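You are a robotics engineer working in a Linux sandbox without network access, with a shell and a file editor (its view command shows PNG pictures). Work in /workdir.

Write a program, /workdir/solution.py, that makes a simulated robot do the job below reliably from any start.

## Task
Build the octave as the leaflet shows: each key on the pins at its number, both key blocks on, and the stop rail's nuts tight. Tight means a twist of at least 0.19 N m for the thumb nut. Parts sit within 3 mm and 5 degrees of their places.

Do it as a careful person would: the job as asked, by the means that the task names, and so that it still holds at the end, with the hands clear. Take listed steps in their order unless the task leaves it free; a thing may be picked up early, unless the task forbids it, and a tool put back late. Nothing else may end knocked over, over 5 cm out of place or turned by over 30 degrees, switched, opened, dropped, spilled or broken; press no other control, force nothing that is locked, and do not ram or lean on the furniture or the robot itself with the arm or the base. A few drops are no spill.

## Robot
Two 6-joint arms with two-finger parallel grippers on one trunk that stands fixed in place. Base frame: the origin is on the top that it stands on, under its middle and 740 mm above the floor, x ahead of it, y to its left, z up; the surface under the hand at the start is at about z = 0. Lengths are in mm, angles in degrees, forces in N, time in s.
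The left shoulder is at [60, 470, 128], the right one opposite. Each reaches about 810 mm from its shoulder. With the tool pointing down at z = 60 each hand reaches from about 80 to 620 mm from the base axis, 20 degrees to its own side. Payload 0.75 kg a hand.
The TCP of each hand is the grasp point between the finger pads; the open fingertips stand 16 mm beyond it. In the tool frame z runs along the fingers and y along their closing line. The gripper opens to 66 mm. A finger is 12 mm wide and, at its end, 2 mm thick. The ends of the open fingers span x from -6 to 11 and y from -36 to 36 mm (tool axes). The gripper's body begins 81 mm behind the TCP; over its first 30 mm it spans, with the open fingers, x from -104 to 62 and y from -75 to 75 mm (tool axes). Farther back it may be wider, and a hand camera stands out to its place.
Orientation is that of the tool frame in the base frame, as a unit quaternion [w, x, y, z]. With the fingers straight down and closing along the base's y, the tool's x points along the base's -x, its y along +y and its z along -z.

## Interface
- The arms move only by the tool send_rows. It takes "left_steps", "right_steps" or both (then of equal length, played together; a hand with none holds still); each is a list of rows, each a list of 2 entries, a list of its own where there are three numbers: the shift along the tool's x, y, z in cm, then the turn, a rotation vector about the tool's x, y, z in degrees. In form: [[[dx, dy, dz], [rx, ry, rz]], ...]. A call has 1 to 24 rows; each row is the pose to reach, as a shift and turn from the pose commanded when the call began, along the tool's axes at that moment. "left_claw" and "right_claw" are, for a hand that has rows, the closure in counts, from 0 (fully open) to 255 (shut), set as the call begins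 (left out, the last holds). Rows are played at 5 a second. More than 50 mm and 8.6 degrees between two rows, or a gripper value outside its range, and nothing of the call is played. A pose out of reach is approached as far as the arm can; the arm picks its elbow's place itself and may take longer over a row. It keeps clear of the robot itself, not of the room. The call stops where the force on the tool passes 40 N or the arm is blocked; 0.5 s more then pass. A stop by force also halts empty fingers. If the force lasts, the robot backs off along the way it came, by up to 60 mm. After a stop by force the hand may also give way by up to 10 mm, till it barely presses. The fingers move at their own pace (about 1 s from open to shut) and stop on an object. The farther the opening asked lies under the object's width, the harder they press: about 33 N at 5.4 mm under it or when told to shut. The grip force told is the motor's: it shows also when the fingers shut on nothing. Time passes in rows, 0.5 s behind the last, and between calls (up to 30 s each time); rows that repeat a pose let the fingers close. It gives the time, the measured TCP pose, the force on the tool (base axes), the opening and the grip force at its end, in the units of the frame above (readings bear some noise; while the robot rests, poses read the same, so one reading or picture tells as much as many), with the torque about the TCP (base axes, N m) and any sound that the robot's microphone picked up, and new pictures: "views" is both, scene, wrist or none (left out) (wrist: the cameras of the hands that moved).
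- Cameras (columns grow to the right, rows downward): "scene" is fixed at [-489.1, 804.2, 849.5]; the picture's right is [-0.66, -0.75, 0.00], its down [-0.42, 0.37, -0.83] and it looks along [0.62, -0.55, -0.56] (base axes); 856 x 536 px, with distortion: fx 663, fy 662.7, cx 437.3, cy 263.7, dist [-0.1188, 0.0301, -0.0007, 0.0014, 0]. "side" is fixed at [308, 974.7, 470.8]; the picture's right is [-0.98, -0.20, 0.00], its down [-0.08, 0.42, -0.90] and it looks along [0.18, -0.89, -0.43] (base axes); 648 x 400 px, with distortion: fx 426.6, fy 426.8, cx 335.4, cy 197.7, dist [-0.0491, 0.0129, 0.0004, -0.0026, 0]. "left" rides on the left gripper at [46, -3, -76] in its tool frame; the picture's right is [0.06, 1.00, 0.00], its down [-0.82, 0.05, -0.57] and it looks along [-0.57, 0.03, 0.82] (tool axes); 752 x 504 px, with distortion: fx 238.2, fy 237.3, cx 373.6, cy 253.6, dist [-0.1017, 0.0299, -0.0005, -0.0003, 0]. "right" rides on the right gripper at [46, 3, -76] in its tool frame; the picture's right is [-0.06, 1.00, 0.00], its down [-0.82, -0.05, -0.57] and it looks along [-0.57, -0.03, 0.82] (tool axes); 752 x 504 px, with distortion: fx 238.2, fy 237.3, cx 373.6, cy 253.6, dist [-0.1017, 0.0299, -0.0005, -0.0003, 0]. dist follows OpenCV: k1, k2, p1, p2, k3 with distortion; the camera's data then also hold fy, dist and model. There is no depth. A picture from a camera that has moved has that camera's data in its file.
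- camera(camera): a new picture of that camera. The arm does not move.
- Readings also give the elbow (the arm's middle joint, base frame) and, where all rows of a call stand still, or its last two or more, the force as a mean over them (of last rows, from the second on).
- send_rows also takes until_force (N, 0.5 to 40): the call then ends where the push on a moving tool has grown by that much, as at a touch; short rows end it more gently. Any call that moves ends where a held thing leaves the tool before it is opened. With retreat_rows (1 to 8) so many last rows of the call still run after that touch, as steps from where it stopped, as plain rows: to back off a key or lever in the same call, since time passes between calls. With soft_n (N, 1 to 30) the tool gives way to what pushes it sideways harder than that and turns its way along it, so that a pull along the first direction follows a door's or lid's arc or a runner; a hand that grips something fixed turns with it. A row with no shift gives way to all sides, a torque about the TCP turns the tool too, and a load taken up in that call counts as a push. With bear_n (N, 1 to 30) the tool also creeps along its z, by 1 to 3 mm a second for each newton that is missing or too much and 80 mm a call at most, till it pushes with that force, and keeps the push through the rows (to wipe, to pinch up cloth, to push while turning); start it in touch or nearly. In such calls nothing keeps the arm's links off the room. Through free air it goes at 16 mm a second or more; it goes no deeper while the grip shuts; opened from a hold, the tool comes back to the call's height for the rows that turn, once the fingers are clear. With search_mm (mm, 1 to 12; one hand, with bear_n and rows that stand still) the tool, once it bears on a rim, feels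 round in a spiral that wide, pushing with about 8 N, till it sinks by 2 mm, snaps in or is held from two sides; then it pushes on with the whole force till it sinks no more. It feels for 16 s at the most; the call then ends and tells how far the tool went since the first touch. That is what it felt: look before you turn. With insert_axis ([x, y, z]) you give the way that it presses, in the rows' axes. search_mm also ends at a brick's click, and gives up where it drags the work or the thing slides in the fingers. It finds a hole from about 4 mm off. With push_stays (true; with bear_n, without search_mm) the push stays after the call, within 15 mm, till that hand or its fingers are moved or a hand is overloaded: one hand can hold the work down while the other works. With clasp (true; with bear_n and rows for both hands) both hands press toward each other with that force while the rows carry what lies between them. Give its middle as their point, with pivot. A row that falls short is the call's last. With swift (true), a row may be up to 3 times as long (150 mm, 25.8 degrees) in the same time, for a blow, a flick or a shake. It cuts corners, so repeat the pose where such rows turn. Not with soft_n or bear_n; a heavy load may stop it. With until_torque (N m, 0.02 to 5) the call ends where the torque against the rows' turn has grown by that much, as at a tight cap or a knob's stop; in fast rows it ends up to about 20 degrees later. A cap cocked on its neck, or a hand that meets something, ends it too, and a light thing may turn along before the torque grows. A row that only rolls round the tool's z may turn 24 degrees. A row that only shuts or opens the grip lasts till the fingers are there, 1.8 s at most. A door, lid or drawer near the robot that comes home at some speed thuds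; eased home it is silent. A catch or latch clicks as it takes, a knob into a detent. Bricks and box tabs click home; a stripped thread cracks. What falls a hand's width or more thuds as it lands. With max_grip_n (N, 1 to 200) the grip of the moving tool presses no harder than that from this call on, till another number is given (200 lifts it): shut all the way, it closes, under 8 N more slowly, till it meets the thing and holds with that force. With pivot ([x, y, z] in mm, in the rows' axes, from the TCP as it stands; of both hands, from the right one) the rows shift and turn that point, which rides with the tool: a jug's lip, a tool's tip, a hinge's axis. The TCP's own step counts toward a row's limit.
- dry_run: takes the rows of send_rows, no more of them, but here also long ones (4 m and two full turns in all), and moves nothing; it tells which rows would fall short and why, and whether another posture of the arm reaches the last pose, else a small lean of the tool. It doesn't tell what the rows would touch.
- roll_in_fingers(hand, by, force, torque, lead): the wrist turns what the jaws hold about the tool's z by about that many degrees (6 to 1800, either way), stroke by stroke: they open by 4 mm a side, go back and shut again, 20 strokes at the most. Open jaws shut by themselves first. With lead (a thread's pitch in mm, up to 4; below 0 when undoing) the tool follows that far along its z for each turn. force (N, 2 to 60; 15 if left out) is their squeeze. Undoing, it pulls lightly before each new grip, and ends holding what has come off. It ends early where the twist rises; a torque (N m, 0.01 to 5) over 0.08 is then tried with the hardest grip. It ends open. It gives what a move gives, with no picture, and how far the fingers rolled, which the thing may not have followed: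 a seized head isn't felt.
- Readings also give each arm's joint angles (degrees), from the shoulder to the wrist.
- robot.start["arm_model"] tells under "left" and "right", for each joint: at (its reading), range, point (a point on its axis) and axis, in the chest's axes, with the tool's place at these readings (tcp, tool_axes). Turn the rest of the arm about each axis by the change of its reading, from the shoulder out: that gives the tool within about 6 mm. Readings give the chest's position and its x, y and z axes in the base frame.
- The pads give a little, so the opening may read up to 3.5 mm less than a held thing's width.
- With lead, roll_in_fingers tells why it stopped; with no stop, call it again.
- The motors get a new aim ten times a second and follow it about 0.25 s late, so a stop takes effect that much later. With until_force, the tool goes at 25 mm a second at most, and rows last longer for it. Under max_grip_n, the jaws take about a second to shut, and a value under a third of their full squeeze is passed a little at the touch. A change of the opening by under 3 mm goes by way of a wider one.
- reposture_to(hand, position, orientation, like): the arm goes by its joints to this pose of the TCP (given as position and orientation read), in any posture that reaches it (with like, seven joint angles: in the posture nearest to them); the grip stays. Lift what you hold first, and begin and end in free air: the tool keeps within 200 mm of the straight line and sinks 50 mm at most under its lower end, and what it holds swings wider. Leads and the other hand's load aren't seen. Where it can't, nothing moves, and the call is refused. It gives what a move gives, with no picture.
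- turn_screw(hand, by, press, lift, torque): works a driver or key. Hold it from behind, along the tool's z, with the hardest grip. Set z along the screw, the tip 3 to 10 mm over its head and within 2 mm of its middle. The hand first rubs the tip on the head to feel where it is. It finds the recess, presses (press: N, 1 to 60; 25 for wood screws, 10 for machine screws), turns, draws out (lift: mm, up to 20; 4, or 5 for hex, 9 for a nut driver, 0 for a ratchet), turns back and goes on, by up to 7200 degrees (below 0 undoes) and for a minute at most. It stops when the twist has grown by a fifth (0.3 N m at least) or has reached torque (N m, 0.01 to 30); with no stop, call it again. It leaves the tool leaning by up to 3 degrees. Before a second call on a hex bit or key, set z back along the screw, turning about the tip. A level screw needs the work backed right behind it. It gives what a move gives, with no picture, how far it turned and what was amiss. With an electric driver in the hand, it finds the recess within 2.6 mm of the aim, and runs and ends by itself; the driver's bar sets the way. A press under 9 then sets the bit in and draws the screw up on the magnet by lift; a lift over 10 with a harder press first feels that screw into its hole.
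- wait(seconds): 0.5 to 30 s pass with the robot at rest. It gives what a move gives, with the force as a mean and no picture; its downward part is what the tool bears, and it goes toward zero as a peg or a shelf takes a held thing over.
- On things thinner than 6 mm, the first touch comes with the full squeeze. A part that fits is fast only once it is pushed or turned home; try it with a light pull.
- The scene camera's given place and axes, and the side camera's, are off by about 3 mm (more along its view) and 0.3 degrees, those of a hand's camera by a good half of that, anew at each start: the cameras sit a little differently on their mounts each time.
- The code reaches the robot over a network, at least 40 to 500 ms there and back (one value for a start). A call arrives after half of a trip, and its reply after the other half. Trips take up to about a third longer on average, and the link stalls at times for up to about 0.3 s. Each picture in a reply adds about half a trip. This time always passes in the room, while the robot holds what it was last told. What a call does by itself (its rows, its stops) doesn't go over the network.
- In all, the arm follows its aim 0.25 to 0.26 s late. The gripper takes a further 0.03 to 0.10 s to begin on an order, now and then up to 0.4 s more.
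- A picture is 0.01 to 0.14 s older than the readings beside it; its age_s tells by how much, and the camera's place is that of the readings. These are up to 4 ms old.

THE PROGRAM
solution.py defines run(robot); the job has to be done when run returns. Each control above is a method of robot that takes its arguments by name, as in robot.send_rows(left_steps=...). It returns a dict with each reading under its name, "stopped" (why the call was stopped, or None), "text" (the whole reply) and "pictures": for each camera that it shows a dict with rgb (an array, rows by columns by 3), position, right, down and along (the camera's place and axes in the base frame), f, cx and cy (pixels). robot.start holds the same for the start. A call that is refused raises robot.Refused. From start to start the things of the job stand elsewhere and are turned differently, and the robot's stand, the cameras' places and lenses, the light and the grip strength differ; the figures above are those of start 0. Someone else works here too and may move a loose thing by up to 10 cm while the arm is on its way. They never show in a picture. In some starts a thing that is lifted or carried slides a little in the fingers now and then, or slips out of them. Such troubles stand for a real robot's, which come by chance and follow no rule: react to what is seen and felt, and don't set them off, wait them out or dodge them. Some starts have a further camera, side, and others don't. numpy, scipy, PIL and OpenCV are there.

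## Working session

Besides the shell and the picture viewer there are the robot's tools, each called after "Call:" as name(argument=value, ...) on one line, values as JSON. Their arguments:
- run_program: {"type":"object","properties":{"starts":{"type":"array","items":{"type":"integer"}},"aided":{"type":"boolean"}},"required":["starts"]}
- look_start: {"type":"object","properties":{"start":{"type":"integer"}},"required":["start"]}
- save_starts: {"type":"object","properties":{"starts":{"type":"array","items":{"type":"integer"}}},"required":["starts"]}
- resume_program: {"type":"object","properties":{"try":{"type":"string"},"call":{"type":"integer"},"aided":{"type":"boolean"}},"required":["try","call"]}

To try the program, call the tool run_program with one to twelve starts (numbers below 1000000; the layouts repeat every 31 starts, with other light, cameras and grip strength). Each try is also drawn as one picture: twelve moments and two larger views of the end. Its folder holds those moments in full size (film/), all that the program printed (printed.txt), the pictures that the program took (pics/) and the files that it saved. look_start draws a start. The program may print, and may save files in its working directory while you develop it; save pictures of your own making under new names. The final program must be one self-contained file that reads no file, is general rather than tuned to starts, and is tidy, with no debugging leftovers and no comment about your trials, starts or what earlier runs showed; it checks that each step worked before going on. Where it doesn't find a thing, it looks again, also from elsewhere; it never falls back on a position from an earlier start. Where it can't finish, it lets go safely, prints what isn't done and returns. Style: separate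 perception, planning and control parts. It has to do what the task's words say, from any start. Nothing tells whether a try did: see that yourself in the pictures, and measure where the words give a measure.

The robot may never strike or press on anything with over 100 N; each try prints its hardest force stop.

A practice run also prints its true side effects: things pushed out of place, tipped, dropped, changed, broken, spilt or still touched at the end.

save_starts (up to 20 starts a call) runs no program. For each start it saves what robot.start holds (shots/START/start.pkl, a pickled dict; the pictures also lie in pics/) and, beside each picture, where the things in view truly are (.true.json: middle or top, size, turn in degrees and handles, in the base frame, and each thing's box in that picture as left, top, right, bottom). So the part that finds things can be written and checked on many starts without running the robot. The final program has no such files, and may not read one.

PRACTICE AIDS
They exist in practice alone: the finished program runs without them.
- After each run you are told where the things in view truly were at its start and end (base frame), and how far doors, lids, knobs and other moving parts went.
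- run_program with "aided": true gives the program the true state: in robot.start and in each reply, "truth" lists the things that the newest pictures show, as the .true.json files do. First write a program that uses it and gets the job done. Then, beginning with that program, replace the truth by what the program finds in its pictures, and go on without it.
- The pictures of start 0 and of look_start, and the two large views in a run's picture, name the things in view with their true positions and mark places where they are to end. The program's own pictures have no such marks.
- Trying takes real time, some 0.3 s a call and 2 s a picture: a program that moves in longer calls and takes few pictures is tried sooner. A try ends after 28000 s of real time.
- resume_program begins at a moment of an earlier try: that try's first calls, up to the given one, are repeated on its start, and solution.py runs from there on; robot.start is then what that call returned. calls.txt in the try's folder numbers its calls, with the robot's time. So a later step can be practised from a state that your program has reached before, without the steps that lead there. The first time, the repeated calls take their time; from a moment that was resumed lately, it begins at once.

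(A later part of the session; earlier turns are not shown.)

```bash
    carried = hand_solids(np.eye(4), arm.opening()) + (load.part.shape.body(load.in_hand) if load else [])
    tall = scene.surroundings() + scene.robot

    def raised(tool):
        lowest = min(solid.low[2] for solid in placed(carried, tool))
        return arm.pulled_in(shift(z=max(0.0, SAFE_HEIGHT - lowest)) @ tool)

    def in_the_open(tool, turned=0.0):
        level = turn("z", turned) @ tool
        return raised(pose(level[:3, :3], (310, arm.outward * 290, tool[2, 3])))

    first, last = raised(arm.tool()), raised(goal)
    detours = [[], [in_the_open(first)], [in_the_open(last)]]
    detours += [[in_the_open(first, a), in_the_open(last, b)] for a in (0, -35, 35) for b in (0, -35, 35)]
    best, least = None, np.inf
    for detour in detours:
        way = [first, *detour, last, goal]
        route = arm.route(way, 220.0)
        if route is not None:
            squeeze = sum(25 - gap(placed(carried, arm.kinematics.forward(joints)), tall, 25.0) for joints in route)
            if squeeze + len(route) < least:
                best, least = way, squeeze + len(route)
            if squeeze < 1:
                break
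    if best is None:
        raise Trouble(f"the {arm.side} hand has no way to {goal[:3, 3].round()}")
    return best


def viewpoints(arm, near=None):
    """Hand poses that show the table on the arm's side; those round a given place come first."""
    views = [(430, 170, -90, 0), (430, 320, -90, 0), (430, 460, -90, 0), (280, 460, 0, 10), (570, 440, 0, 0),
             (600, 330, -60, -10), (260, 300, -90, 0), (200, 290, 0, 15), (500, 460, -45, 0), (330, 400, -135, 0),
             (250, 120, -90, 0), (450, 245, -90, 0), (450, 390, -90, 0)]
    if arm.side == "left":
        views += [(500, 580, 0, 5), (300, 580, 0, 10)]
    poses = [arm.pulled_in(hand_pose(x, arm.outward * y, 200, arm.outward * yaw, lean)) for x, y, yaw, lean in views]
    return poses if near is None else sorted(poses, key=lambda view: norm(view[:2, 3] - near[:2, 3]))


def calibration_views(arm, frame):
    views = [(-70, 30, 200, 0, 0), (-110, 0, 135, -35, -15), (-20, 70, 135, 30, 5), (-40, 60, 150, -85, 0),
             (-10, 60, 135, -165, 15), (-60, 20, 120, -100, -20)]
    return [arm.pulled_in(frame @ hand_pose(x, arm.outward * y, z, arm.outward * yaw, lean))
            for x, y, z, yaw, lean in views]


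EOF
cat > src/60_job.py <<'EOF'
# ----------------------------------------------------------------------------
# Control: the job
# ----------------------------------------------------------------------------

ATTEMPTS = 6


class Builder:
    """Builds the octave part by part, checking each step in the hands' pictures."""

    def __init__(self, robot):
        self.link = Link(robot)
        self.arms = [Arm(self.link, side) for side in ("left", "right")]
        self.scene = Scene([arm.kinematics.shoulder for arm in self.arms])
        self.active = None
        self.load = None

    def run(self):
        self.calibrate()
        self.survey()
        for part in self.scene.parts:
            self.build(part)
        self.park()

    # -- getting about

    def use(self, arm):
        """Make room for this arm."""
        if self.active not in (None, arm):
            self.park()
        self.active = arm

    def park(self):
        arm, self.active = self.active, None
        if arm:
            self.travel(arm, hand_pose(330, arm.outward * 400, 210))

    def travel(self, arm, goal, **options):
        arm.move(*plan_way(self.scene, arm, goal, self.load), speed=160.0 if self.load else 220.0, **options)

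    # -- looking

    def calibrate(self):
        scene = self.scene
        data = self.link.robot.start["pictures"]["scene"]
        places = grid_around(370, 0, np.arange(-15, 16, 3.0), 150, 6)
        scene.frame = best_places(FRAME, [Picture(data, camera_pose(data))], places, 2, 1)[0]
        sightings = []
        for arm in self.arms:
            self.use(arm)
            for i in range(len(calibration_views(arm, scene.frame))):
                self.travel(arm, calibration_views(arm, scene.frame)[i], opening=FULL_OPENING)
                picture = arm.look()
                fit = fit_shape(FRAME, [picture], scene.frame, FREE, (12, 8, 5, 3, 2, 1.5))
                if not fit.good(60, 0.75):
                    yaws = yaw_of(scene.frame) + np.arange(-15, 16, 3.0)
                    fit = search_frame(FRAME, picture, scene.frame[:2, 3], 90, yaws, FREE)
                if fit.good(60, 0.7):
                    sightings.append(Sighting(arm, picture, fit))
                    scene.frame, _ = calibrate(self.arms, sightings, scene.frame)
            self.search_side(arm)

    def search_side(self, arm):
        """Look over the arm's side of the table till its parts are found."""
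        for view in viewpoints(arm):
            if any(part.side == arm.side for part in self.scene.missing()):
                self.travel(arm, view, opening=FULL_OPENING)
                self.scene.discover(arm.look())

    def survey(self):
        pass

    def locate(self, part):
        """Look round, nearest first, till the part is found."""
        on_left = part.side == "left" if part.last_seen is None else part.last_seen[1, 3] > self.scene.frame[1, 3]
        for arm in self.arms if on_left else self.arms[::-1]:
            for view in viewpoints(arm, part.last_seen):
                if part.pose is not None:
                    return
                self.use(arm)
                self.travel(arm, view, opening=FULL_OPENING)
                picture = arm.look()
                self.scene.discover(picture)
        if part.pose is None:
            raise Trouble(f"{part.name} was not found")

    def observe_load(self):
        """One picture of the held part and the frame; returns the part's pose in the frame."""
        load, scene = self.load, self.scene
        picture = load.arm.look()
        if load.arm.opening() < load.part.width - 5 or not scene.track_load(load, picture):
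            raise Trouble(f"{load.part.name} is not in the hand")
        held = picture.tool @ load.in_hand
        if not scene.find_frame(picture, load.part.shape.body(held)):
            raise Trouble("the frame is not in sight")
        return inv(scene.frame) @ held

    # -- the steps

    def build(self, part):
        for _ in range(ATTEMPTS):
            try:
                self.locate(part)
                plan = plan_move(self.scene, self.arms, part)
                if plan is None:
                    raise Trouble(f"{part.name} is out of reach")
                self.use(plan.arm)
                self.pick(plan.arm, part, plan.grip)
                if plan.seat is None:
                    self.set_down(plan.spot)
                    continue
                self.seat(plan.seat)
                self.check_seat(plan.arm, part, plan.seat)
                return
            except Trouble as trouble:
                print(f"{part.name}: {trouble}")
                self.recover(part)
        raise Trouble(f"{part.name} could not be put on")

    def recover(self, part):
        raise Trouble("no recovery")

    def pick(self, arm, part, grip):
        scene = self.scene
        opening = part.width + PICK_CLEARANCE
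        self.travel(arm, shift(z=PICK_HOVER) @ part.pose @ grip, opening=opening)
        for _ in range(3):
            before = part.pose
            if not scene.track(part, arm.look()):
                part.pose = None
                raise Trouble("it is not where it was seen")
            if norm(apply(part.pose, grip[:3, 3]) - apply(before, grip[:3, 3])) < 4:
                break
            arm.move(shift(z=PICK_HOVER) @ part.pose @ grip)
        arm.move(part.pose @ grip, speed=60)
        if abs(arm.grip(0) - part.width) > 4.5:
            raise Trouble("the fingers did not close on it")
        self.load = Load(arm, part, inv(grip))
        lifted, part.pose = shift(z=PICK_HOVER) @ part.pose @ grip, None
        arm.move(lifted, speed=80)
        if not scene.track_load(self.load, arm.look()):
            raise Trouble("it is not in the hand")

    def set_down(self, spot):
        load = self.load
        arm, part = load.arm, load.part
        self.travel(arm, load.tool_for(shift(z=20) @ spot))
        self.scene.track_load(load, arm.look())
        arm.move(load.tool_for(shift(z=0.5) @ spot), speed=40, contact=True)
        self.let_go(part.width + PICK_CLEARANCE)
        part.seen_at(spot)
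        arm.move(shift(z=PICK_HOVER) @ arm.tool(), speed=80)

    def let_go(self, opening):
        self.load.arm.grip(opening)
        self.load = None

    def align(self, seat, height):
        """Bring the held part right over its seat, at this height."""
        load = self.load
        target = over_seat(load.part, seat, height)
        for attempt in range(10):
            load.arm.move(load.tool_for(self.scene.frame @ target), speed=50)
            error = to_twist(inv(target) @ self.observe_load())
            if (np.abs(error[[0, 1, 5]]) < load.part.play * (1 + 0.1 * attempt)).all() and norm(error[3:5]) < 0.8:
                return
        raise Trouble("it could not be aligned with its pins")

    def lower(self, seat, height):
        """Lower the held part to this height over its seat; returns whether it got there."""
        load = self.load
        target = over_seat(load.part, seat, height)
        load.arm.move(load.tool_for(self.scene.frame @ target), speed=30, contact=True)
        error = to_twist(inv(target) @ self.observe_load())
        return error[2] < 3.0 and norm(error[3:5]) < 1.5

    def seat(self, seat):
        load, scene = self.load, self.scene
        arm, part = load.arm, load.part
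        clear = max(part.entry + 12, 72 - seat[2, 3])
        self.travel(arm, arm.pulled_in(load.tool_for(scene.frame @ shift(z=clear) @ seat)))
        self.observe_load()
        if part.shape is BLOCK:
            self.align(seat, 44)
        for _ in range(4):
            self.align(seat, part.entry + 3.5)
            if part.shape is NUT:
                return self.screw(seat)
            if self.lower(seat, part.entry - 8) and self.lower(seat, release_height(scene, part, seat, inv(load.in_hand))):
                self.let_go(part.width + RELEASE_CLEARANCE)
                return
        raise Trouble("it does not go onto its pins")

    def check_seat(self, arm, part, seat):
        scene = self.scene
        arm.move(shift(z=20) @ arm.tool(), arm.pulled_in(shift(z=50) @ arm.tool()), speed=120)
        picture = arm.look()
        scene.find_frame(picture, part.shape.body(scene.frame @ seat))
        guesses = [scene.frame @ shift(z=height) @ seat for height in (0, 4, 8, 12)]
        fit = best_fit(part.shape, [picture], guesses, (1, 1, 4, 1, 2, 1), blockers=scene.things())
        error = to_twist(inv(scene.frame @ seat) @ fit.pose)
        self.report(part, fit, error)
        if not fit.good(25, 0.6) or norm(error[:3]) > 3.5 or norm(error[3:]) > 1.5:
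            raise Trouble("it does not sit right")
        scene.set_seat(part, seat)

    def report(self, *what):
        pass

    def screw(self, seat):
        raise Trouble("no screwing yet")


def run(robot):
    try:
        Builder(robot).run()
    except Trouble as trouble:
        print(f"Not finished: {trouble}")
EOF
cat > dev/hooks.py <<'EOF'


# ---- development hooks ----
import pickle as _pk, time as _time, traceback as _tb
np.set_printoptions(suppress=True,precision=2,linewidth=200)
_LOG=[];_N=[0];_T0=_time.time();_B=[None];_TR=open('trace.txt','w')
def _dump():_pk.dump(_LOG,open('log.pkl','wb'))
def note(kind,**kw):_LOG.append(dict(kind=kind,**kw))
def trace(*a):
    b=_B[0];print(f"[c{b.link.count} p{_N[0]-1} t{b.link.readings['t']:.0f}]",*a,file=_TR,flush=True)
def _state():
    b=_B[0];s=b.scene
    return dict(frame=s.frame,parts=[(p.pose,p.last_seen,p.seat) for p in s.parts],walls=(s.right_wall,s.back_wall),load=b.load and (b.load.arm.side,s.parts.index(b.load.part),b.load.in_hand),
      arms=[(a.offsets,a.mount,a.given_mount,a.aim,a.friction.values.copy(),a.friction.doubt.copy()) for a in b.arms],active=b.active and b.active.side,call=b.link.count)
_pf=Arm.picture_from
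def _picture_from(self,data,joints,opening):
    p=_pf(self,data,joints,opening)
    if '_id' not in data:
        data['_id']=_N[0];_N[0]+=1;fn=f"im{data['_id']:03d}_{self.side}.png";cv2.imwrite(fn,np.ascontiguousarray(data['rgb'][:,:,::-1]))
        note('pic',file=fn,id=data['_id'],side=self.side,data={k:v for k,v in data.items() if k not in('rgb','truth')},joints=joints,opening=opening,camera=p.camera,tool=p.tool,t=self.link.readings['t'],call=self.link.count,state=_state(),truth=self.link.truth)
    p.id=data['_id'];return p
Arm.picture_from=_picture_from
_call=Link.call;Link.count=0;Link.truth=None
def _c(self,name,**a):
    r=_call(self,name,**a);self.count+=1;note('call',name=name,args=a,n=self.count,reply={k:v for k,v in r.items() if k not in('pictures','truth')})
    extra=[k for k in r if not k.startswith(('left_','right_','chest','t','stopped','pictures')) and 'allow a turn' not in k]
    if r['stopped'] or extra:trace('REPLY',name,r['stopped'],{k:r[k] for k in extra})
    return r
Link.call=_c
def _p(self,c):
    self.count+=1;r=self.robot.camera(camera=c);self.truth=r.get('truth');return r['pictures'][c]
Link.picture=_p
_learn=Friction.learn
def _l(self,g,d,s):
    note('lag',who=id(self),g=g,d=d,s=s,lead=self.lead(g,d));_learn(self,g,d,s)
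Friction.learn=_l
_init=Builder.__init__
def _i(self,robot):_B[0]=self;_init(self,robot)
Builder.__init__=_i
def _wrap(cls,name,before=None,after=None):
    f=getattr(cls,name) if cls else globals()[name]
    def g(*a,**k):
        if before:before(*a,**k)
        r=f(*a,**k)
        if after:after(r,*a,**k)
        return r
    setattr(cls,name,g) if cls else globals().__setitem__(name,g)
_LAST={}
_wrap(None,'best_fit',after=lambda r,*a,**k:_LAST.__setitem__('best',r))
_wrap(None,'fit_shape',after=lambda r,*a,**k:_LAST.__setitem__('fit',r))
_fs=lambda f:f"{f.seen}/{f.share:.2f}"
_xy=lambda T:None if T is None else to_twist(T)[[0,1,2]].round(1).tolist()+[round(yaw_of(T),1)]
def _gd(g):
    tip=apply(g,(2.5,0,16));return f"x{tip[0]:.0f} z{tip[2]:.1f} cam{yaw_of(g):.0f} zdir{g[:3,2]}"
def _ck(b,part):
    trace('=====',part.name,_xy(part.pose));note('checkpoint',part=part.name,state=_state());_dump()
_wrap(Builder,'build',before=_ck)
_wrap(None,'plan_move',after=lambda r,*a:trace('plan',r and (r.arm.side,round(float(r.cost),1),_gd(r.grip),_xy(r.spot))))
_wrap(Scene,'track',after=lambda r,s,part,p:trace('track',r,_fs(_LAST['best']),_xy(_LAST['best'].pose)))
_wrap(Scene,'track_load',before=lambda s,l,p:_LAST.__setitem__('ih',l.in_hand),after=lambda r,s,l,p:trace('  load',r,_fs(_LAST['best']),'slid',to_twist(inv(_LAST['ih'])@l.in_hand),l.arm.opening()))
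_wrap(Scene,'find_frame',before=lambda s,*a:_LAST.__setitem__('fr',s.frame),after=lambda r,s,*a:_LAST.__setitem__('ff',f"frame {r} {_fs(_LAST['fit'])} moved {to_twist(inv(_LAST['fr'])@s.frame)[[0,1,5]]}"))
def _ol(r,b):
    e=min((to_twist(inv(s)@r) for s in b.load.part.seats),key=lambda e:abs(e[5]));trace('  rel',e,_LAST['ff'],'F',b.load.arm.reading('ft_force'))
_wrap(Builder,'observe_load',after=_ol)
_wrap(Builder,'lower',after=lambda r,b,s,h:trace('lowered',h,r))
_wrap(Scene,'discover',before=lambda s,p:_LAST.__setitem__('miss',s.missing()),after=lambda r,s,p:trace('found',[(q.name,_xy(q.pose)) for q in _LAST['miss'] if q.pose is not None],round(s.right_wall),round(s.back_wall)))
_wrap(None,'calibrate',after=lambda r,arms,*a:trace('calib',_xy(r[0]),r[1][-6:],[x.offsets for x in arms]))
Builder.report=lambda b,part,fit,e:trace('SEAT',part.name,_fs(fit),e,_LAST['ff'])
_print=print
def print(*a,**k):
    if 'file' not in k:trace('PRINT',*a)
    _print(*a,**k)
_run=run
def run(robot):
    try:_run(robot)
    except Exception:trace(_tb.format_exc());raise
    finally:trace('end, real',round(_time.time()-_T0));_dump()
EOF
cat > dev/p1.py <<'EOF'
from core import *
import json,time
def scene_from_truth(s):
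    R=FakeRobot(s);l=Link(R);arms=[Arm(l,x) for x in('left','right')];S=Scene([a.kinematics.shoulder for a in arms])
    T={}
    for f in glob.glob(f'/workdir/shots/{s}/pics/*.true.json'):
        for t in json.load(open(f))['things']:T[(t['name'],*t['centre'])]=t
    T=list(T.values());f=[t for t in T if 'frame' in t['name']][0];S.frame=flat(*f['centre'][:2],f['yaw']+90)
    rng=np.random.default_rng(s);pool={(k,sd):list(rng.permutation([n for n in kind if (n<=6)==sd])) for k,kind in(('natural',NATURALS),('sharp',SHARPS)) for sd in(True,False)}
    for t in T:
        c=t['centre'];left=c[1]>S.frame[1,3]
        if 'loose' in t['name']:
            k=t['name'].split()[1];n=pool[k,bool(left)].pop();S.parts[n-1].seen_at(flat(*c[:2],t['yaw']+90)@shift(11 if k=='natural' else -14.7))
        elif 'block' in t['name']:S.parts[12 if left else 13].seen_at(flat(*c[:2],t['yaw']+90))
        elif 'rail' in t['name']:S.parts[14].seen_at(flat(*c[:2],t['yaw']))
    near=S.frame[1,3]>-15;S.right_wall=-595 if near else -645;S.back_wall=745 if s==12 else 795
    S.parts[15].seen_at(flat(430,-500+40*near,0));S.parts[16].seen_at(flat(640,-480+40*near,0))
    return S,arms
if __name__=='__main__':
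  import sys
  for s in map(int,sys.argv[1:]):
    S,arms=scene_from_truth(s);out=[];t0=time.time()
    for p in S.parts:
        if p.pose is None:out.append('?');continue
        for k in range(2):
            t1=time.time();pl=plan_move(S,arms,p)
            if pl is None:out.append(p.name+' NONE');break
            g=pl.grip;tip=apply(g,(2.5,0,16));d=f"{p.name[-8:]}:{pl.arm.side[0]} c{pl.cost:.1f} x{tip[0]:.0f} y{yaw_of(g):.0f} l{np.degrees(np.arcsin(g[0,2])):.0f}"+(f" t{np.degrees(np.arcsin(g[1,2])):.0f}" if p.shape is RAIL else '')
            d+=f" h{release_height(S,p,pl.seat,g):.0f}" if pl.seat is not None else f" ->{pl.spot[:2,3]}"
            if time.time()-t1>2:d+=f' ({time.time()-t1:.0f}s)'
            if pl.cost>3.5 or pl.seat is None or len(sys.argv)<4:out.append(d)
            if pl.seat is None:p.seen_at(pl.spot)
            else:S.set_seat(p,pl.seat);break
    print(s,f'{time.time()-t0:.0f}s',' | '.join(out),flush=True)
EOF
sed -i 's/finger_shape(d\[.opening.\])/finger_shape(round(d["opening"]))/' dev/core.py; python3 dev/p1.py 7 12
```

```text
7 8s key 1:l c0.4 x3 y-0 l8 h0 | key 2:l c1.1 x15 y-0 l8 h10 | key 3:l c1.6 x-3 y-0 l8 h10 | key 4:l c3.0 x21 y-0 l26 h11 | key 5:l c4.0 x44 y-0 l30 h9 | key 6:l c5.1 x-45 y-0 l15 h12 | key 7:r c1.4 x15 y-0 l8 h10 | key 8:r c1.1 x9 y-0 l8 h10 | key 9:r c1.1 x15 y-0 l8 h10 | key 10:r c1.1 x9 y-0 l8 h10 | key 11:r c1.1 x15 y-0 l8 h10 | key 12:r c1.1 x9 y-0 l8 h10 | ey block:l c0.3 x0 y180 l0 h3 | ey block:r c1.1 x-12 y-0 l-0 h3 | top rail:l c1.1 x25 y180 l-12 t0 h5 | humb nut:r c0.1 x-2 y150 l0 h0 | humb nut:r c2.4 x2 y-30 l9 ->[210. 120.] (3s) | humb nut:l c0.1 x2 y-30 l-0 h0
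12 6s key 1:l c0.4 x3 y-0 l8 h0 | key 2:l c1.1 x15 y-0 l8 h10 | key 3:l c1.1 x9 y-0 l8 h10 | key 4:l c1.1 x15 y-0 l8 h10 | key 5:l c2.2 x44 y-0 l8 h9 | key 6:l c2.2 x44 y-0 l8 h9 | key 7:r c1.1 x15 y-0 l8 h10 | key 8:r c1.1 x9 y-0 l8 h10 | key 9:r c1.1 x15 y-0 l8 h10 | key 10:r c1.1 x9 y-0 l8 h10 | key 11:r c1.2 x15 y-0 l8 h10 | key 12:r c1.1 x9 y-0 l8 h10 | ey block:l c0.3 x0 y180 l0 h3 | ey block:r c4.9 x0 y180 l0 h3 | top rail:l c0.4 x0 y180 l-12 t0 h4 | humb nut:r c0.1 x-2 y180 l0 h0 | humb nut:r c81.8 x2 y-30 l26 ->[210. 180.] | humb nut:l c0.1 x2 y-30 l-0 h0
```

```bash
cd /workdir && ls && ls src dev && wc -l src/*.py dev/*.py && cat build.sh
```

```text
build.sh
crop.py
dev
mont.py
pics
runs
shots
solution.py
src
start0
v
dev:
a1.py
a10.py
a2.py
a3.py
a4.py
a5.py
a6.py
a7.py
a8.py
a9.py
core.py
e1.py
e2.py
expA.py
expB.py
f1.pkl
f2.pkl
fit0.py
fviews.pkl
hooks.py
k1.py
k2.py
k3.py
keys1.pkl
lib0.py
m1.py
m2.py
m3.py
m4.py
m5.py
m6.py
m7.py
m8.py
m9.py
p1.py
show.py
t1.py
vis0.py

src:
10_geometry.py
20_parts.py
30_vision.py
40_calibrate.py
42_keys.py
44_others.py
46_scene.py
48_plan.py
50_arm.py
60_job.py
   137 src/10_geometry.py
   339 src/20_parts.py
   253 src/30_vision.py
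    64 src/40_calibrate.py
   123 src/42_keys.py
    96 src/44_others.py
   141 src/46_scene.py
   170 src/48_plan.py
   269 src/50_arm.py
   218 src/60_job.py
     4 dev/a1.py
     9 dev/a10.py
    10 dev/a2.py
    14 dev/a3.py
     5 dev/a4.py
     8 dev/a5.py
     8 dev/a6.py
    11 dev/a7.py
     9 dev/a8.py
    10 dev/a9.py
    36 dev/core.py
    14 dev/e1.py
    20 dev/e2.py
    33 dev/expA.py
    70 dev/expB.py
   107 dev/fit0.py
    77 dev/hooks.py
    34 dev/k1.py
    14 dev/k2.py
    26 dev/k3.py
    81 dev/lib0.py
    21 dev/m1.py
    46 dev/m2.py
    14 dev/m3.py
    57 dev/m4.py
     7 dev/m5.py
    13 dev/m6.py
    40 dev/m7.py
    22 dev/m8.py
    22 dev/m9.py
    34 dev/p1.py
     6 dev/show.py
    13 dev/t1.py
    33 dev/vis0.py
  2738 total
#!/bin/bash
# build.sh [extra files]: the sources plus development files
cd /workdir; cat src/*.py "$@" > solution.py; python3 -c "import ast;ast.parse(open('solution.py').read())"
```

```bash
cd /workdir && cat src/10_geometry.py src/20_parts.py
```

```text
from copy import copy
from functools import lru_cache

import numpy as np
import cv2
from scipy.optimize import least_squares, linear_sum_assignment
from scipy.spatial import ConvexHull
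from scipy.spatial.transform import Rotation

# ----------------------------------------------------------------------------
# Geometry: poses are 4 x 4 matrices, lengths in mm
# ----------------------------------------------------------------------------

UP = np.array([0.0, 0.0, 1.0])
inv = np.linalg.inv
norm = np.linalg.norm


def pose(rotation, position):
    matrix = np.eye(4)
    matrix[:3, :3] = rotation
    matrix[:3, 3] = position
    return matrix


def shift(x=0.0, y=0.0, z=0.0):
    return pose(np.eye(3), (x, y, z))


def rotation_of(vector):
    return cv2.Rodrigues(np.asarray(vector, float))[0]


def rotation_vector(rotation):
    return Rotation.from_matrix(rotation[:3, :3]).as_rotvec()


def turn(axis, degrees):
    return pose(rotation_of(np.eye(3)["xyz".index(axis)] * np.radians(degrees)), 0)


def flat(x, y, yaw, z=0.0):
    """The pose of a thing that stands level."""
    return shift(x, y, z) @ turn("z", yaw)


def yaw_of(matrix):
    return float(np.degrees(np.arctan2(matrix[1, 0], matrix[0, 0])))


def levelled(matrix, z=0.0):
    return flat(matrix[0, 3], matrix[1, 3], yaw_of(matrix), z)


def from_twist(twist):
    """A pose from a shift (mm) and a rotation vector (degrees)."""
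    return pose(rotation_of(np.radians(twist[3:6])), twist[:3])


def to_twist(matrix):
    return np.r_[matrix[:3, 3], np.degrees(rotation_vector(matrix))]


def apply(matrix, points):
    return np.asarray(points, float) @ matrix[:3, :3].T + matrix[:3, 3]


def unit(vectors):
    vectors = np.asarray(vectors, float)
    return vectors / (norm(vectors, axis=-1, keepdims=True) + 1e-12)


def nearest_rotation(matrix):
    left, _, right = np.linalg.svd(matrix)
    return left @ right


def wrapped(degrees):
    return (degrees + 180.0) % 360.0 - 180.0


def box_corners(low, high):
    return np.array([(x, y, z) for x in (low[0], high[0]) for y in (low[1], high[1])
                     for z in (low[2], high[2])], float)


def prism_corners(x, y, radius, z0, z1, count=8):
    angles = (np.arange(count) + 0.5) * 2 * np.pi / count
    return np.array([(x + radius * np.cos(a), y + radius * np.sin(a), z) for a in angles for z in (z0, z1)])


class Solid:
    """A convex body, kept as its corners and its bounding planes."""

    def __init__(self, corners, planes=None):
        self.corners = np.asarray(corners, float)
        if planes is None:
            planes = np.unique(ConvexHull(self.corners).equations.round(6), axis=0)
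        self.planes = planes
        self.low, self.high = self.corners.min(0), self.corners.max(0)

    def placed(self, matrix):
        return Solid(apply(matrix, self.corners), self.planes @ inv(matrix))

    def depth(self, points):
        """How far points lie inside; negative outside."""
        return -(points @ self.planes[:, :3].T + self.planes[:, 3]).max(-1)

    def gap_to(self, other):
        """How far the other body at least stays outside one of this body's planes."""
        return (other.corners @ self.planes[:, :3].T + self.planes[:, 3]).min(0).max()

    def hides(self, points, eye, grow):
        """Whether the body, grown by so many mm, lies between the points and the eye."""
        rate = (eye - points) @ self.planes[:, :3].T
        room = grow - points @ self.planes[:, :3].T - self.planes[:, 3]
        along = room / np.where(np.abs(rate) < 1e-9, 1e-9, rate)
        enter = np.where(rate < -1e-9, along, 0.0).max(1)
        leave = np.where(rate >= -1e-9, along, 1.0).min(1)
        return leave > np.maximum(enter, 0.004)


def placed(solids, matrix):
    return [solid.placed(matrix) for solid in solids]


def gap(bodies, obstacles, enough):
    """The least distance between two sets of solids, up to enough; negative where they overlap."""
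    least = enough
    lows, highs = np.array([o.low for o in obstacles]), np.array([o.high for o in obstacles])
    for body in bodies:
        rough = np.maximum(lows - body.high, body.low - highs).max(1)
        for i in np.flatnonzero(rough < least):
            least = min(least, max(rough[i], body.gap_to(obstacles[i]), obstacles[i].gap_to(body)))
    return least


# ----------------------------------------------------------------------------
# The parts. Frame axes: x from the key fronts to the back, y to the left, z up,
# origin under the frame's middle. Each part's axes are parallel to these when it is in place.
# ----------------------------------------------------------------------------

NATURALS = (1, 3, 5, 6, 8, 10, 12)
SHARPS = (2, 4, 7, 9, 11)
KEYS = tuple(range(1, 13))
HEAD_PITCH = 23.6
KEY_BED = 31.0
BALANCE_PIN_TOP = 68.5
FRONT_PIN_TOP = 39.5
STICK_TOP = 24.2
BUTTON_TOP = 30.8
BOARD_TOP = 18.0
STUD_X, STUD_Y, STUD_TOP, COLLAR_TOP = -17.5, 104.5, 81.5, 60.0
BLOCK_X, BLOCK_HEIGHT, DOWEL_TOP = -103.5, 48.0, 32.0
RAIL_HEIGHT = 12.0
NUT_HEIGHT = 12.0

LIGHTER = np.array([0.65, 0.65, 0.4])
DARKER = -LIGHTER
BLUER = np.array([0.0, 0.3, 1.0])
ANY_TONE = np.zeros(3)


def stick_pitch(number):
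    return HEAD_PITCH * (3 / 5 if number <= 5 else 4 / 7)


def stick_y(number):
    if number <= 5:
        return 3.5 * HEAD_PITCH - (number - 0.5) * stick_pitch(number)
    return 0.5 * HEAD_PITCH - (number - 5.5) * stick_pitch(number)


def balance_pin_x(number):
    return 1.1 if number in NATURALS else 17.1


def front_pin(number):
    if number in NATURALS:
        return -154.0, (3 - NATURALS.index(number)) * HEAD_PITCH
    return -108.0, stick_y(number)


class Shape:
    """Sample points on the edges of a part, and the solids that make up its body.

    Each sample has the edge's direction, the normals of its own face and of the side beyond it,
    and the colour step expected from the side to the face. Samples with a radius stand for the
    outline of a rod; those marked as outline count only where the side is turned away.
    """

    FIELDS = ("point", "along", "face", "side", "tone", "radius", "outline", "weight")

    def __init__(self):
        self.point, self.along, self.face, self.side, self.tone = (np.zeros((0, 3)) for _ in range(5))
        self.radius, self.outline, self.weight = (np.zeros(0) for _ in range(3))
        self.solids = []

    def add(self, points, along, face, side, tone, radius=0.0, outline=False, weight=1.0):
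        for name, value in zip(self.FIELDS, (points, unit(along), face, side, tone, radius, outline, weight)):
            old = getattr(self, name)
            setattr(self, name, np.concatenate([old, np.broadcast_to(value, (len(points),) + old.shape[1:])]))

    def edge(self, start, end, face, side, tone, step=4.0, **more):
        start, end = np.array(start, float), np.array(end, float)
        count = max(2, round(norm(end - start) / step))
        places = (np.arange(count)[:, None] + 1.0) / (count + 1)
        self.add(start + places * (end - start), end - start, face, side, tone, **more)

    def rim(self, x0, x1, y0, y1, z, tone, sides="fblr", step=4.0, **more):
        """The front, back, left or right edges of a level rectangle."""
        edges = {"f": ((x0, y0, z), (x0, y1, z), (-1, 0, 0)), "b": ((x1, y0, z), (x1, y1, z), (1, 0, 0)),
                 "l": ((x0, y1, z), (x1, y1, z), (0, 1, 0)), "r": ((x0, y0, z), (x1, y0, z), (0, -1, 0))}
        for name in sides:
            start, end, side = edges[name]
            self.edge(start, end, UP, side, tone, step, **more)

    def skyline(self, start, end, face, side, step=3.0):
        """An edge that counts where just one of its two faces is in view."""
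        for near, far in ((face, side), (side, face)):
            self.edge(start, end, near, far, ANY_TONE, step, outline=True)

    def ring(self, x, y, z, radius, tone, count, foot=False, **more):
        """The edge of a disc's top or, with foot, of its bottom."""
        angle = np.arange(count) * 2 * np.pi / count
        out = np.c_[np.cos(angle), np.sin(angle), np.zeros(count)]
        face, side = (out, -UP) if foot else (UP, out)
        self.add((x, y, z) + radius * out, np.cross(UP, out), face, side, tone, **more)

    def disc(self, x, y, z0, z1, radius, tone, count):
        self.ring(x, y, z1, radius, tone, count, outline=True)
        self.ring(x, y, z0, radius, tone, count, foot=True)

    def rod(self, x, y, z0, z1, radius, step=4.0):
        for sign in (1, -1):
            self.edge((x, y, z0), (x, y, z1), 0.0, 0.0, ANY_TONE, step, radius=sign * radius)

    def box(self, low, high):
        self.solids.append(Solid(box_corners(low, high)))

    def include(self, other, matrix, weight=1.0):
        rotation = matrix[:3, :3].T
        self.add(apply(matrix, other.point), other.along @ rotation, other.face @ rotation,
                 other.side @ rotation, other.tone, other.radius, other.outline, weight * other.weight)
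        self.solids += other.body(matrix)

    def body(self, matrix):
        return placed(self.solids, matrix)


def frame_shape():
    shape = Shape()
    for x0, x1, z in ((-174, -86, BOARD_TOP), (-8, 28, 29), (116, 174, 26.9)):
        shape.box((x0, -126, 0), (x1, 126, z))
        shape.rim(x0, x1, -126, 126, z, LIGHTER, "lr", 5)
        shape.rim(x0, x1, -82, 82, z, LIGHTER, "fb", 6)
    for y0, y1 in ((-126, -82.1), (82.1, 126)):
        shape.box((-174, y0, 0), (174, y1, BOARD_TOP))
        for x0, x1 in ((-86, -8), (28, 116)):
            shape.rim(x0, x1, y0, y1, BOARD_TOP, LIGHTER, "lr", 5)
        for x, z, side in ((-174, BOARD_TOP, "f"), (-8, 29, "f"), (116, 26.9, "f"), (174, 26.9, "b")):
            shape.rim(x, x, y0, y1, z, LIGHTER, side, 4)
        shape.rim(28, 28, y0, y1, 29, LIGHTER, "b", 4, weight=0.3)
    shape.box((122.2, -86, 0), (152, 86, 30.8))
    shape.rim(122.2, 152, -86, 86, 30.8, DARKER, step=6, outline=True)
    for number in KEYS:
        x, y = balance_pin_x(number), stick_y(number)
        shape.disc(x, y, 29, KEY_BED, 5.0, DARKER, 8)
        shape.rod(x, y, 38, 60, 1.8, 8)
        radius, count = (9.35, 12) if number in NATURALS else (6.05, 8)
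        shape.disc(*front_pin(number), BOARD_TOP, 20.9, radius, DARKER, count)
    for sign in (1, -1):
        shape.rod(STUD_X, sign * STUD_Y, 64, 80, 2.5, 3)
        shape.box((STUD_X - 5, sign * STUD_Y - 5, COLLAR_TOP - 5), (STUD_X + 5, sign * STUD_Y + 5, COLLAR_TOP))
    return shape


def key_shape(number):
    """A key, with its origin under the stick's middle line."""
    shape = Shape()
    half = (stick_pitch(number) - 1.0) / 2
    natural = number in NATURALS
    shape.box((-176 if natural else -124.8, -half, 0), (154.2, half, STICK_TOP))
    shape.box((-8.9, -half, 0), (31, half, BUTTON_TOP))
    shape.box((131, -3.5, 24), (138, 3.5, 35.4))
    shape.rim(32, 154.2, -half, half, STICK_TOP, LIGHTER, "lr")
    shape.rim(32, 154.2, -half, half, STICK_TOP, LIGHTER, "b", 2)
    shape.rim(-27, -9, -half, half, STICK_TOP, LIGHTER, "lr", 3)
    shape.rim(-8.9, 31, -half, half, BUTTON_TOP, LIGHTER, "lr", 3)
    shape.rim(-8.9, 31, -half, half, BUTTON_TOP, LIGHTER, "fb", 2, weight=0.5)
    x = balance_pin_x(number)
    shape.rim(x - 4.75, x + 4.75, -2.2, 2.2, BUTTON_TOP, DARKER, "fb", 1, weight=1.5)
    shape.rim(x - 4.5, x + 4.5, -3.5, 3.5, BUTTON_TOP, DARKER, "lr", 2, weight=1.5)
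    shape.ring(134.3, 0, 35.6, 5.1, -BLUER, 10, outline=True, weight=0.5)
    if natural:
        middle, tail = front_pin(number)[1] - stick_y(number), half + 0.12
        left, right = middle + 11.4, middle - 11.4
        shape.box((-176, right, 0), (-127, left, 26.6))
        shape.box((-127, -tail, 0), (-29, tail, 26.6))
        shape.rim(-174, -127, right, left, 26.6, LIGHTER, "lr")
        shape.rim(-176, -127, right + 1, left - 1, 26.6, LIGHTER, "f", 2)
        shape.rim(-127, -29, -tail, tail, 26.6, LIGHTER, "lr")
        shape.rim(-127, -29, -tail, tail, 26.6, BLUER, "b", 2)
        for y0, y1 in ((right, -tail), (tail, left)):
            if y1 - y0 > 3:
                shape.rim(-176, -127, y0, y1, 26.6, LIGHTER, "b", 2)
    else:
        foot = box_corners((-124.8, -5.9, 24), (-27.5, 5.9, STICK_TOP))
        top = box_corners((-118.7, -4, 36.8), (-27.5, 4, 37))
        shape.solids.append(Solid(np.r_[foot, top]))
        shape.rim(-118.7, -27.5, -4.2, 4.2, 36.8, DARKER, outline=True, weight=0.3)
        shape.edge((-27.5, -half, STICK_TOP), (-27.5, half, STICK_TOP), (1, 0, 0), -UP, DARKER, 2)
        for sign in (1, -1):
            shape.edge((-124.8, sign * half, 12.1), (-27.5, sign * half, 12.1), (0, sign, 0), -UP, DARKER, 6, weight=0.5)
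    return shape


def block_shape():
    """A key block; its rounded end is the front."""
    shape = Shape()
    half = 19.5
    profile = [(-72.5, 0), (-72.5, 34.5), (-65, 43), (-55, 46.6), (-42, 48), (72.5, 48), (72.5, 0)]
    shape.solids.append(Solid([(x, y, z) for x, z in profile for y in (-half, half)]))
    faces = [unit((z0 - z1, 0, x1 - x0)) for (x0, z0), (x1, z1) in zip(profile, profile[1:])]
    for (x0, z0), (x1, z1), face in zip(profile, profile[1:], faces):
        for sign in (1, -1):
            ends = (x0, sign * half, z0), (x1, sign * half, z1)
            if face[2] > 0.5:
                shape.edge(*ends, face, (0, sign, 0), ANY_TONE, 4.0 if face[2] == 1 else 2.0)
            else:
                shape.skyline(*ends, face, (0, sign, 0))
    for (x, z), before, after in zip(profile[1:], faces, faces[1:]):
        shape.skyline((x, -half, z), (x, half, z), before, after, 2.0)
    for sign in (1, -1):
        shape.edge((-72.5, sign * half, 0), (72.5, sign * half, 0), (0, sign, 0), -UP, DARKER, 5, weight=0.5)
        shape.edge((sign * 72.5, -half, 0), (sign * 72.5, half, 0), (sign, 0, 0), -UP, DARKER, 3, weight=0.5)
    return shape


def rail_shape():
    shape = Shape()
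    shape.box((-120, -7, 0), (120, 7, RAIL_HEIGHT))
    shape.rim(-120, 120, -6.9, 6.9, RAIL_HEIGHT, ANY_TONE, "lr")
    shape.rim(-120, 120, -6.9, 6.9, RAIL_HEIGHT, ANY_TONE, "fb", 1.5)
    for sign in (1, -1):
        shape.ring(sign * STUD_Y, 0, RAIL_HEIGHT, 3.05, DARKER, 12, weight=1.5)
    return shape


def nut_shape():
    shape = Shape()
    shape.solids.append(Solid(prism_corners(0, 0, 13, 0, NUT_HEIGHT, 12)))
    shape.ring(0, 0, NUT_HEIGHT, 12.8, ANY_TONE, 40)
    shape.ring(0, 0, NUT_HEIGHT, 3.05, DARKER, 20, weight=1.5)
    return shape


def pin_solids():
    """The pins, dowels and studs that stand on the frame."""
    pins = [(balance_pin_x(n), stick_y(n), 1.8, BALANCE_PIN_TOP) for n in KEYS]
    pins += [(*front_pin(n), 1.6, FRONT_PIN_TOP) for n in KEYS]
    for y in (STUD_Y, -STUD_Y):
        pins += [(STUD_X, y, 2.5, STUD_TOP), (BLOCK_X - 42.5, y, 4, DOWEL_TOP), (BLOCK_X + 42.5, y, 4, DOWEL_TOP)]
    return [Solid(box_corners((x - r, y - r, BOARD_TOP), (x + r, y + r, top))) for x, y, r, top in pins]


@lru_cache(maxsize=None)
def finger_shape(opening):
    """Both fingers in the tool's axes."""
    shape = Shape()
    tip = [(7.3, 0, 16), (-2.1, 0, 16), (7.3, 3, 16), (-2.1, 3, 16)]
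    blade = tip + [(-24, 6.2, -45), (-21, 6.2, -62), (19, 4, -39), (19, 25, -39), (-12, 25, -60)]
    knuckle = [(x, y, z) for x, z in ((20, -39), (27, -46), (30, -55), (22, -63), (-19, -62)) for y in (4.5, 25)]
    carriage = [(x, y, z) for x, y, z in ((22, 5, -60), (22, 24, -60), (-19, 6, -60), (-19, 24, -60),
                                          (27, 5, -80), (27, 30, -80), (-19, 6.5, -80), (-19, 30, -80))]
    for sign in (1, -1):
        def place(points):
            return (np.array(points, float) + (0, opening / 2, 0)) * (1, sign, 1)
        shape.solids += [Solid(place(points)) for points in (blade, knuckle, carriage)]
        toward_camera = unit((1, 0, -1))
        shape.edge(*place([(6.5, 0.08, 16), (-1.5, 0.04, 16)]), toward_camera, (0, -sign, 0), DARKER, 1.2)
        shape.edge(*place([(-2.15, 0.04, 16), (-24.05, 6.21, -45)]), toward_camera, (0, -sign, 0), DARKER, 2.5)
        shape.edge(*place([(7.25, 4.21, 16), (14.6, 17.19, -18)]), toward_camera, (0, sign, 0), DARKER, 2)
    return shape


def key_seat(number):
    return shift(0, stick_y(number), KEY_BED)


FRAME, PINS = frame_shape(), pin_solids()
KEY_SHAPES = {number: key_shape(number) for number in KEYS}
BLOCK, RAIL, NUT = block_shape(), rail_shape(), nut_shape()
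HAND_BODY = [Solid(box_corners(low, high)) for low, high in (
    ((-104, -75, -111), (62, 75, -81)), ((25, -25, -110), (80, 25, -63)),
    ((-122, -35, -170), (-30, 35, -105)), ((-45, -45, -240), (45, 45, -111)))]
TURNED = turn("z", 180)


def hand_pose(x, y, z, yaw=0.0, lean=0.0):
    """Fingers down; at yaw 0 the camera is on the side of -x and looks toward +x.
    A positive lean swings the fingers toward the camera's side."""
    return flat(x, y, yaw, z) @ turn("y", 180 + lean)


def grip_pose(x, z, yaw, lean, tilt=0.0, centred=False):
    """The tool's pose on a part with the fingertips at x and z; centred puts the tool's axis there."""
    return shift(x, 0, z) @ turn("x", tilt) @ hand_pose(0, 0, 0, yaw, lean) @ shift(0 if centred else -2.5, 0, -16)


class Part:
    """A loose part.

    seats are the poses on the frame in which it is right, entry the height over them at which it
    meets its pins, and play the misalignment allowed there (x and y in mm, yaw in degrees).
    grips are tool poses on the part, each with a cost; fetch_grips serve only to bring it nearer.
    """

    def __init__(self, name, shape, side, width, seats, entry, play, grips, fetch_grips=()):
        self.name, self.shape, self.side, self.width = name, shape, side, width
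        self.seats, self.entry, self.play = seats, entry, np.array(play)
        self.grips = sorted(grips, key=lambda pair: pair[0])
        self.fetch_grips = sorted([*grips, *fetch_grips], key=lambda pair: pair[0])
        self.number = None
        self.pose = None
        self.last_seen = None
        self.seat = None

    def seen_at(self, placement):
        self.pose = self.last_seen = placement


def key_part(number):
    spots = [(x, BUTTON_TOP) for x in (-3, 3, 9, 15, 21, 27)] + [(44, STICK_TOP)]
    spots += [(-45, 26.6), (-70, 26.6)] if number in NATURALS else []
    attitudes = [(abs(lean - 8) / 12, 180, lean) for lean in (-20, -10, 0, 8, 15, 21, 26, 30, 34)]
    attitudes += [(1 + abs(lean - 5) / 8, 0, lean) for lean in (-32, -26, -20, -13, -5, 5, 15)]
    grips = [(cost + abs(x - 12) / 25, grip_pose(x, top - 8 + abs(lean) / 25, yaw, lean))
             for x, top in spots for cost, yaw, lean in attitudes]
    part = Part(f"key {number}", KEY_SHAPES[number], "left" if number <= 6 else "right", 13,
                [key_seat(number)], BALANCE_PIN_TOP - KEY_BED, (0.8, 0.65, 0.18), grips)
    part.number = number
    return part


def block_part(side, sign):
    grips = [(abs(x) / 15 + abs(lean) / 12, grip_pose(x, BLOCK_HEIGHT - 10, yaw, lean))
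             for x in (0, -12, 12, -24, 24) for yaw in (0, 180) for lean in (0, -10, 10, -20, 20, -30, 30)]
    return Part(f"{side} key block", BLOCK, side, 40, [shift(BLOCK_X, sign * STUD_Y, BOARD_TOP)],
                DOWEL_TOP - BOARD_TOP, (0.9, 0.7, 0.4), grips)


def rail_part():
    grips = [(abs(x) / 40 + abs(lean - 12) / 12, grip_pose(x, 5, yaw, lean))
             for x in (0, -25, 25, -47, 47, -70, 70) for yaw in (0, 180) for lean in (-30, -20, -10, 0, 12, 22, 32)]
    tilted = [(4 + abs(x) / 40 + abs(lean) / 12 + abs(tilt) / 5, grip_pose(x, 6.5, yaw, lean, tilt))
              for x in (0, -50, 50) for yaw in (0, 180) for lean in (-20, 0, 20) for tilt in (-20, -15, -9, 9, 15, 20)]
    seats = [flat(STUD_X, 0, yaw, COLLAR_TOP) for yaw in (90, -90)]
    return Part("stop rail", RAIL, "left", 14, seats, STUD_TOP - COLLAR_TOP, (0.5, 0.4, 0.12), grips, tilted)


def nut_part(side, sign):
    def grips(leans):
        return [(abs(lean) / 10, grip_pose(0, 3 + abs(lean) / 12, yaw, lean, centred=True))
                for lean in leans for yaw in range(0, 360, 30)]
    seats = [flat(STUD_X, sign * STUD_Y, yaw, COLLAR_TOP + RAIL_HEIGHT) for yaw in range(0, 360, 30)]
    return Part(f"{side} thumb nut", NUT, "right", 26, seats, STUD_TOP - COLLAR_TOP - RAIL_HEIGHT,
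                (0.5, 0.5, 180), grips([0]), grips([10, 20, 30, -20]))


def parts_in_order():
    sides = (("left", 1), ("right", -1))
    return [*map(key_part, KEYS), *(block_part(*side) for side in sides), rail_part(),
            *(nut_part(*side) for side in sides[::-1])]
```

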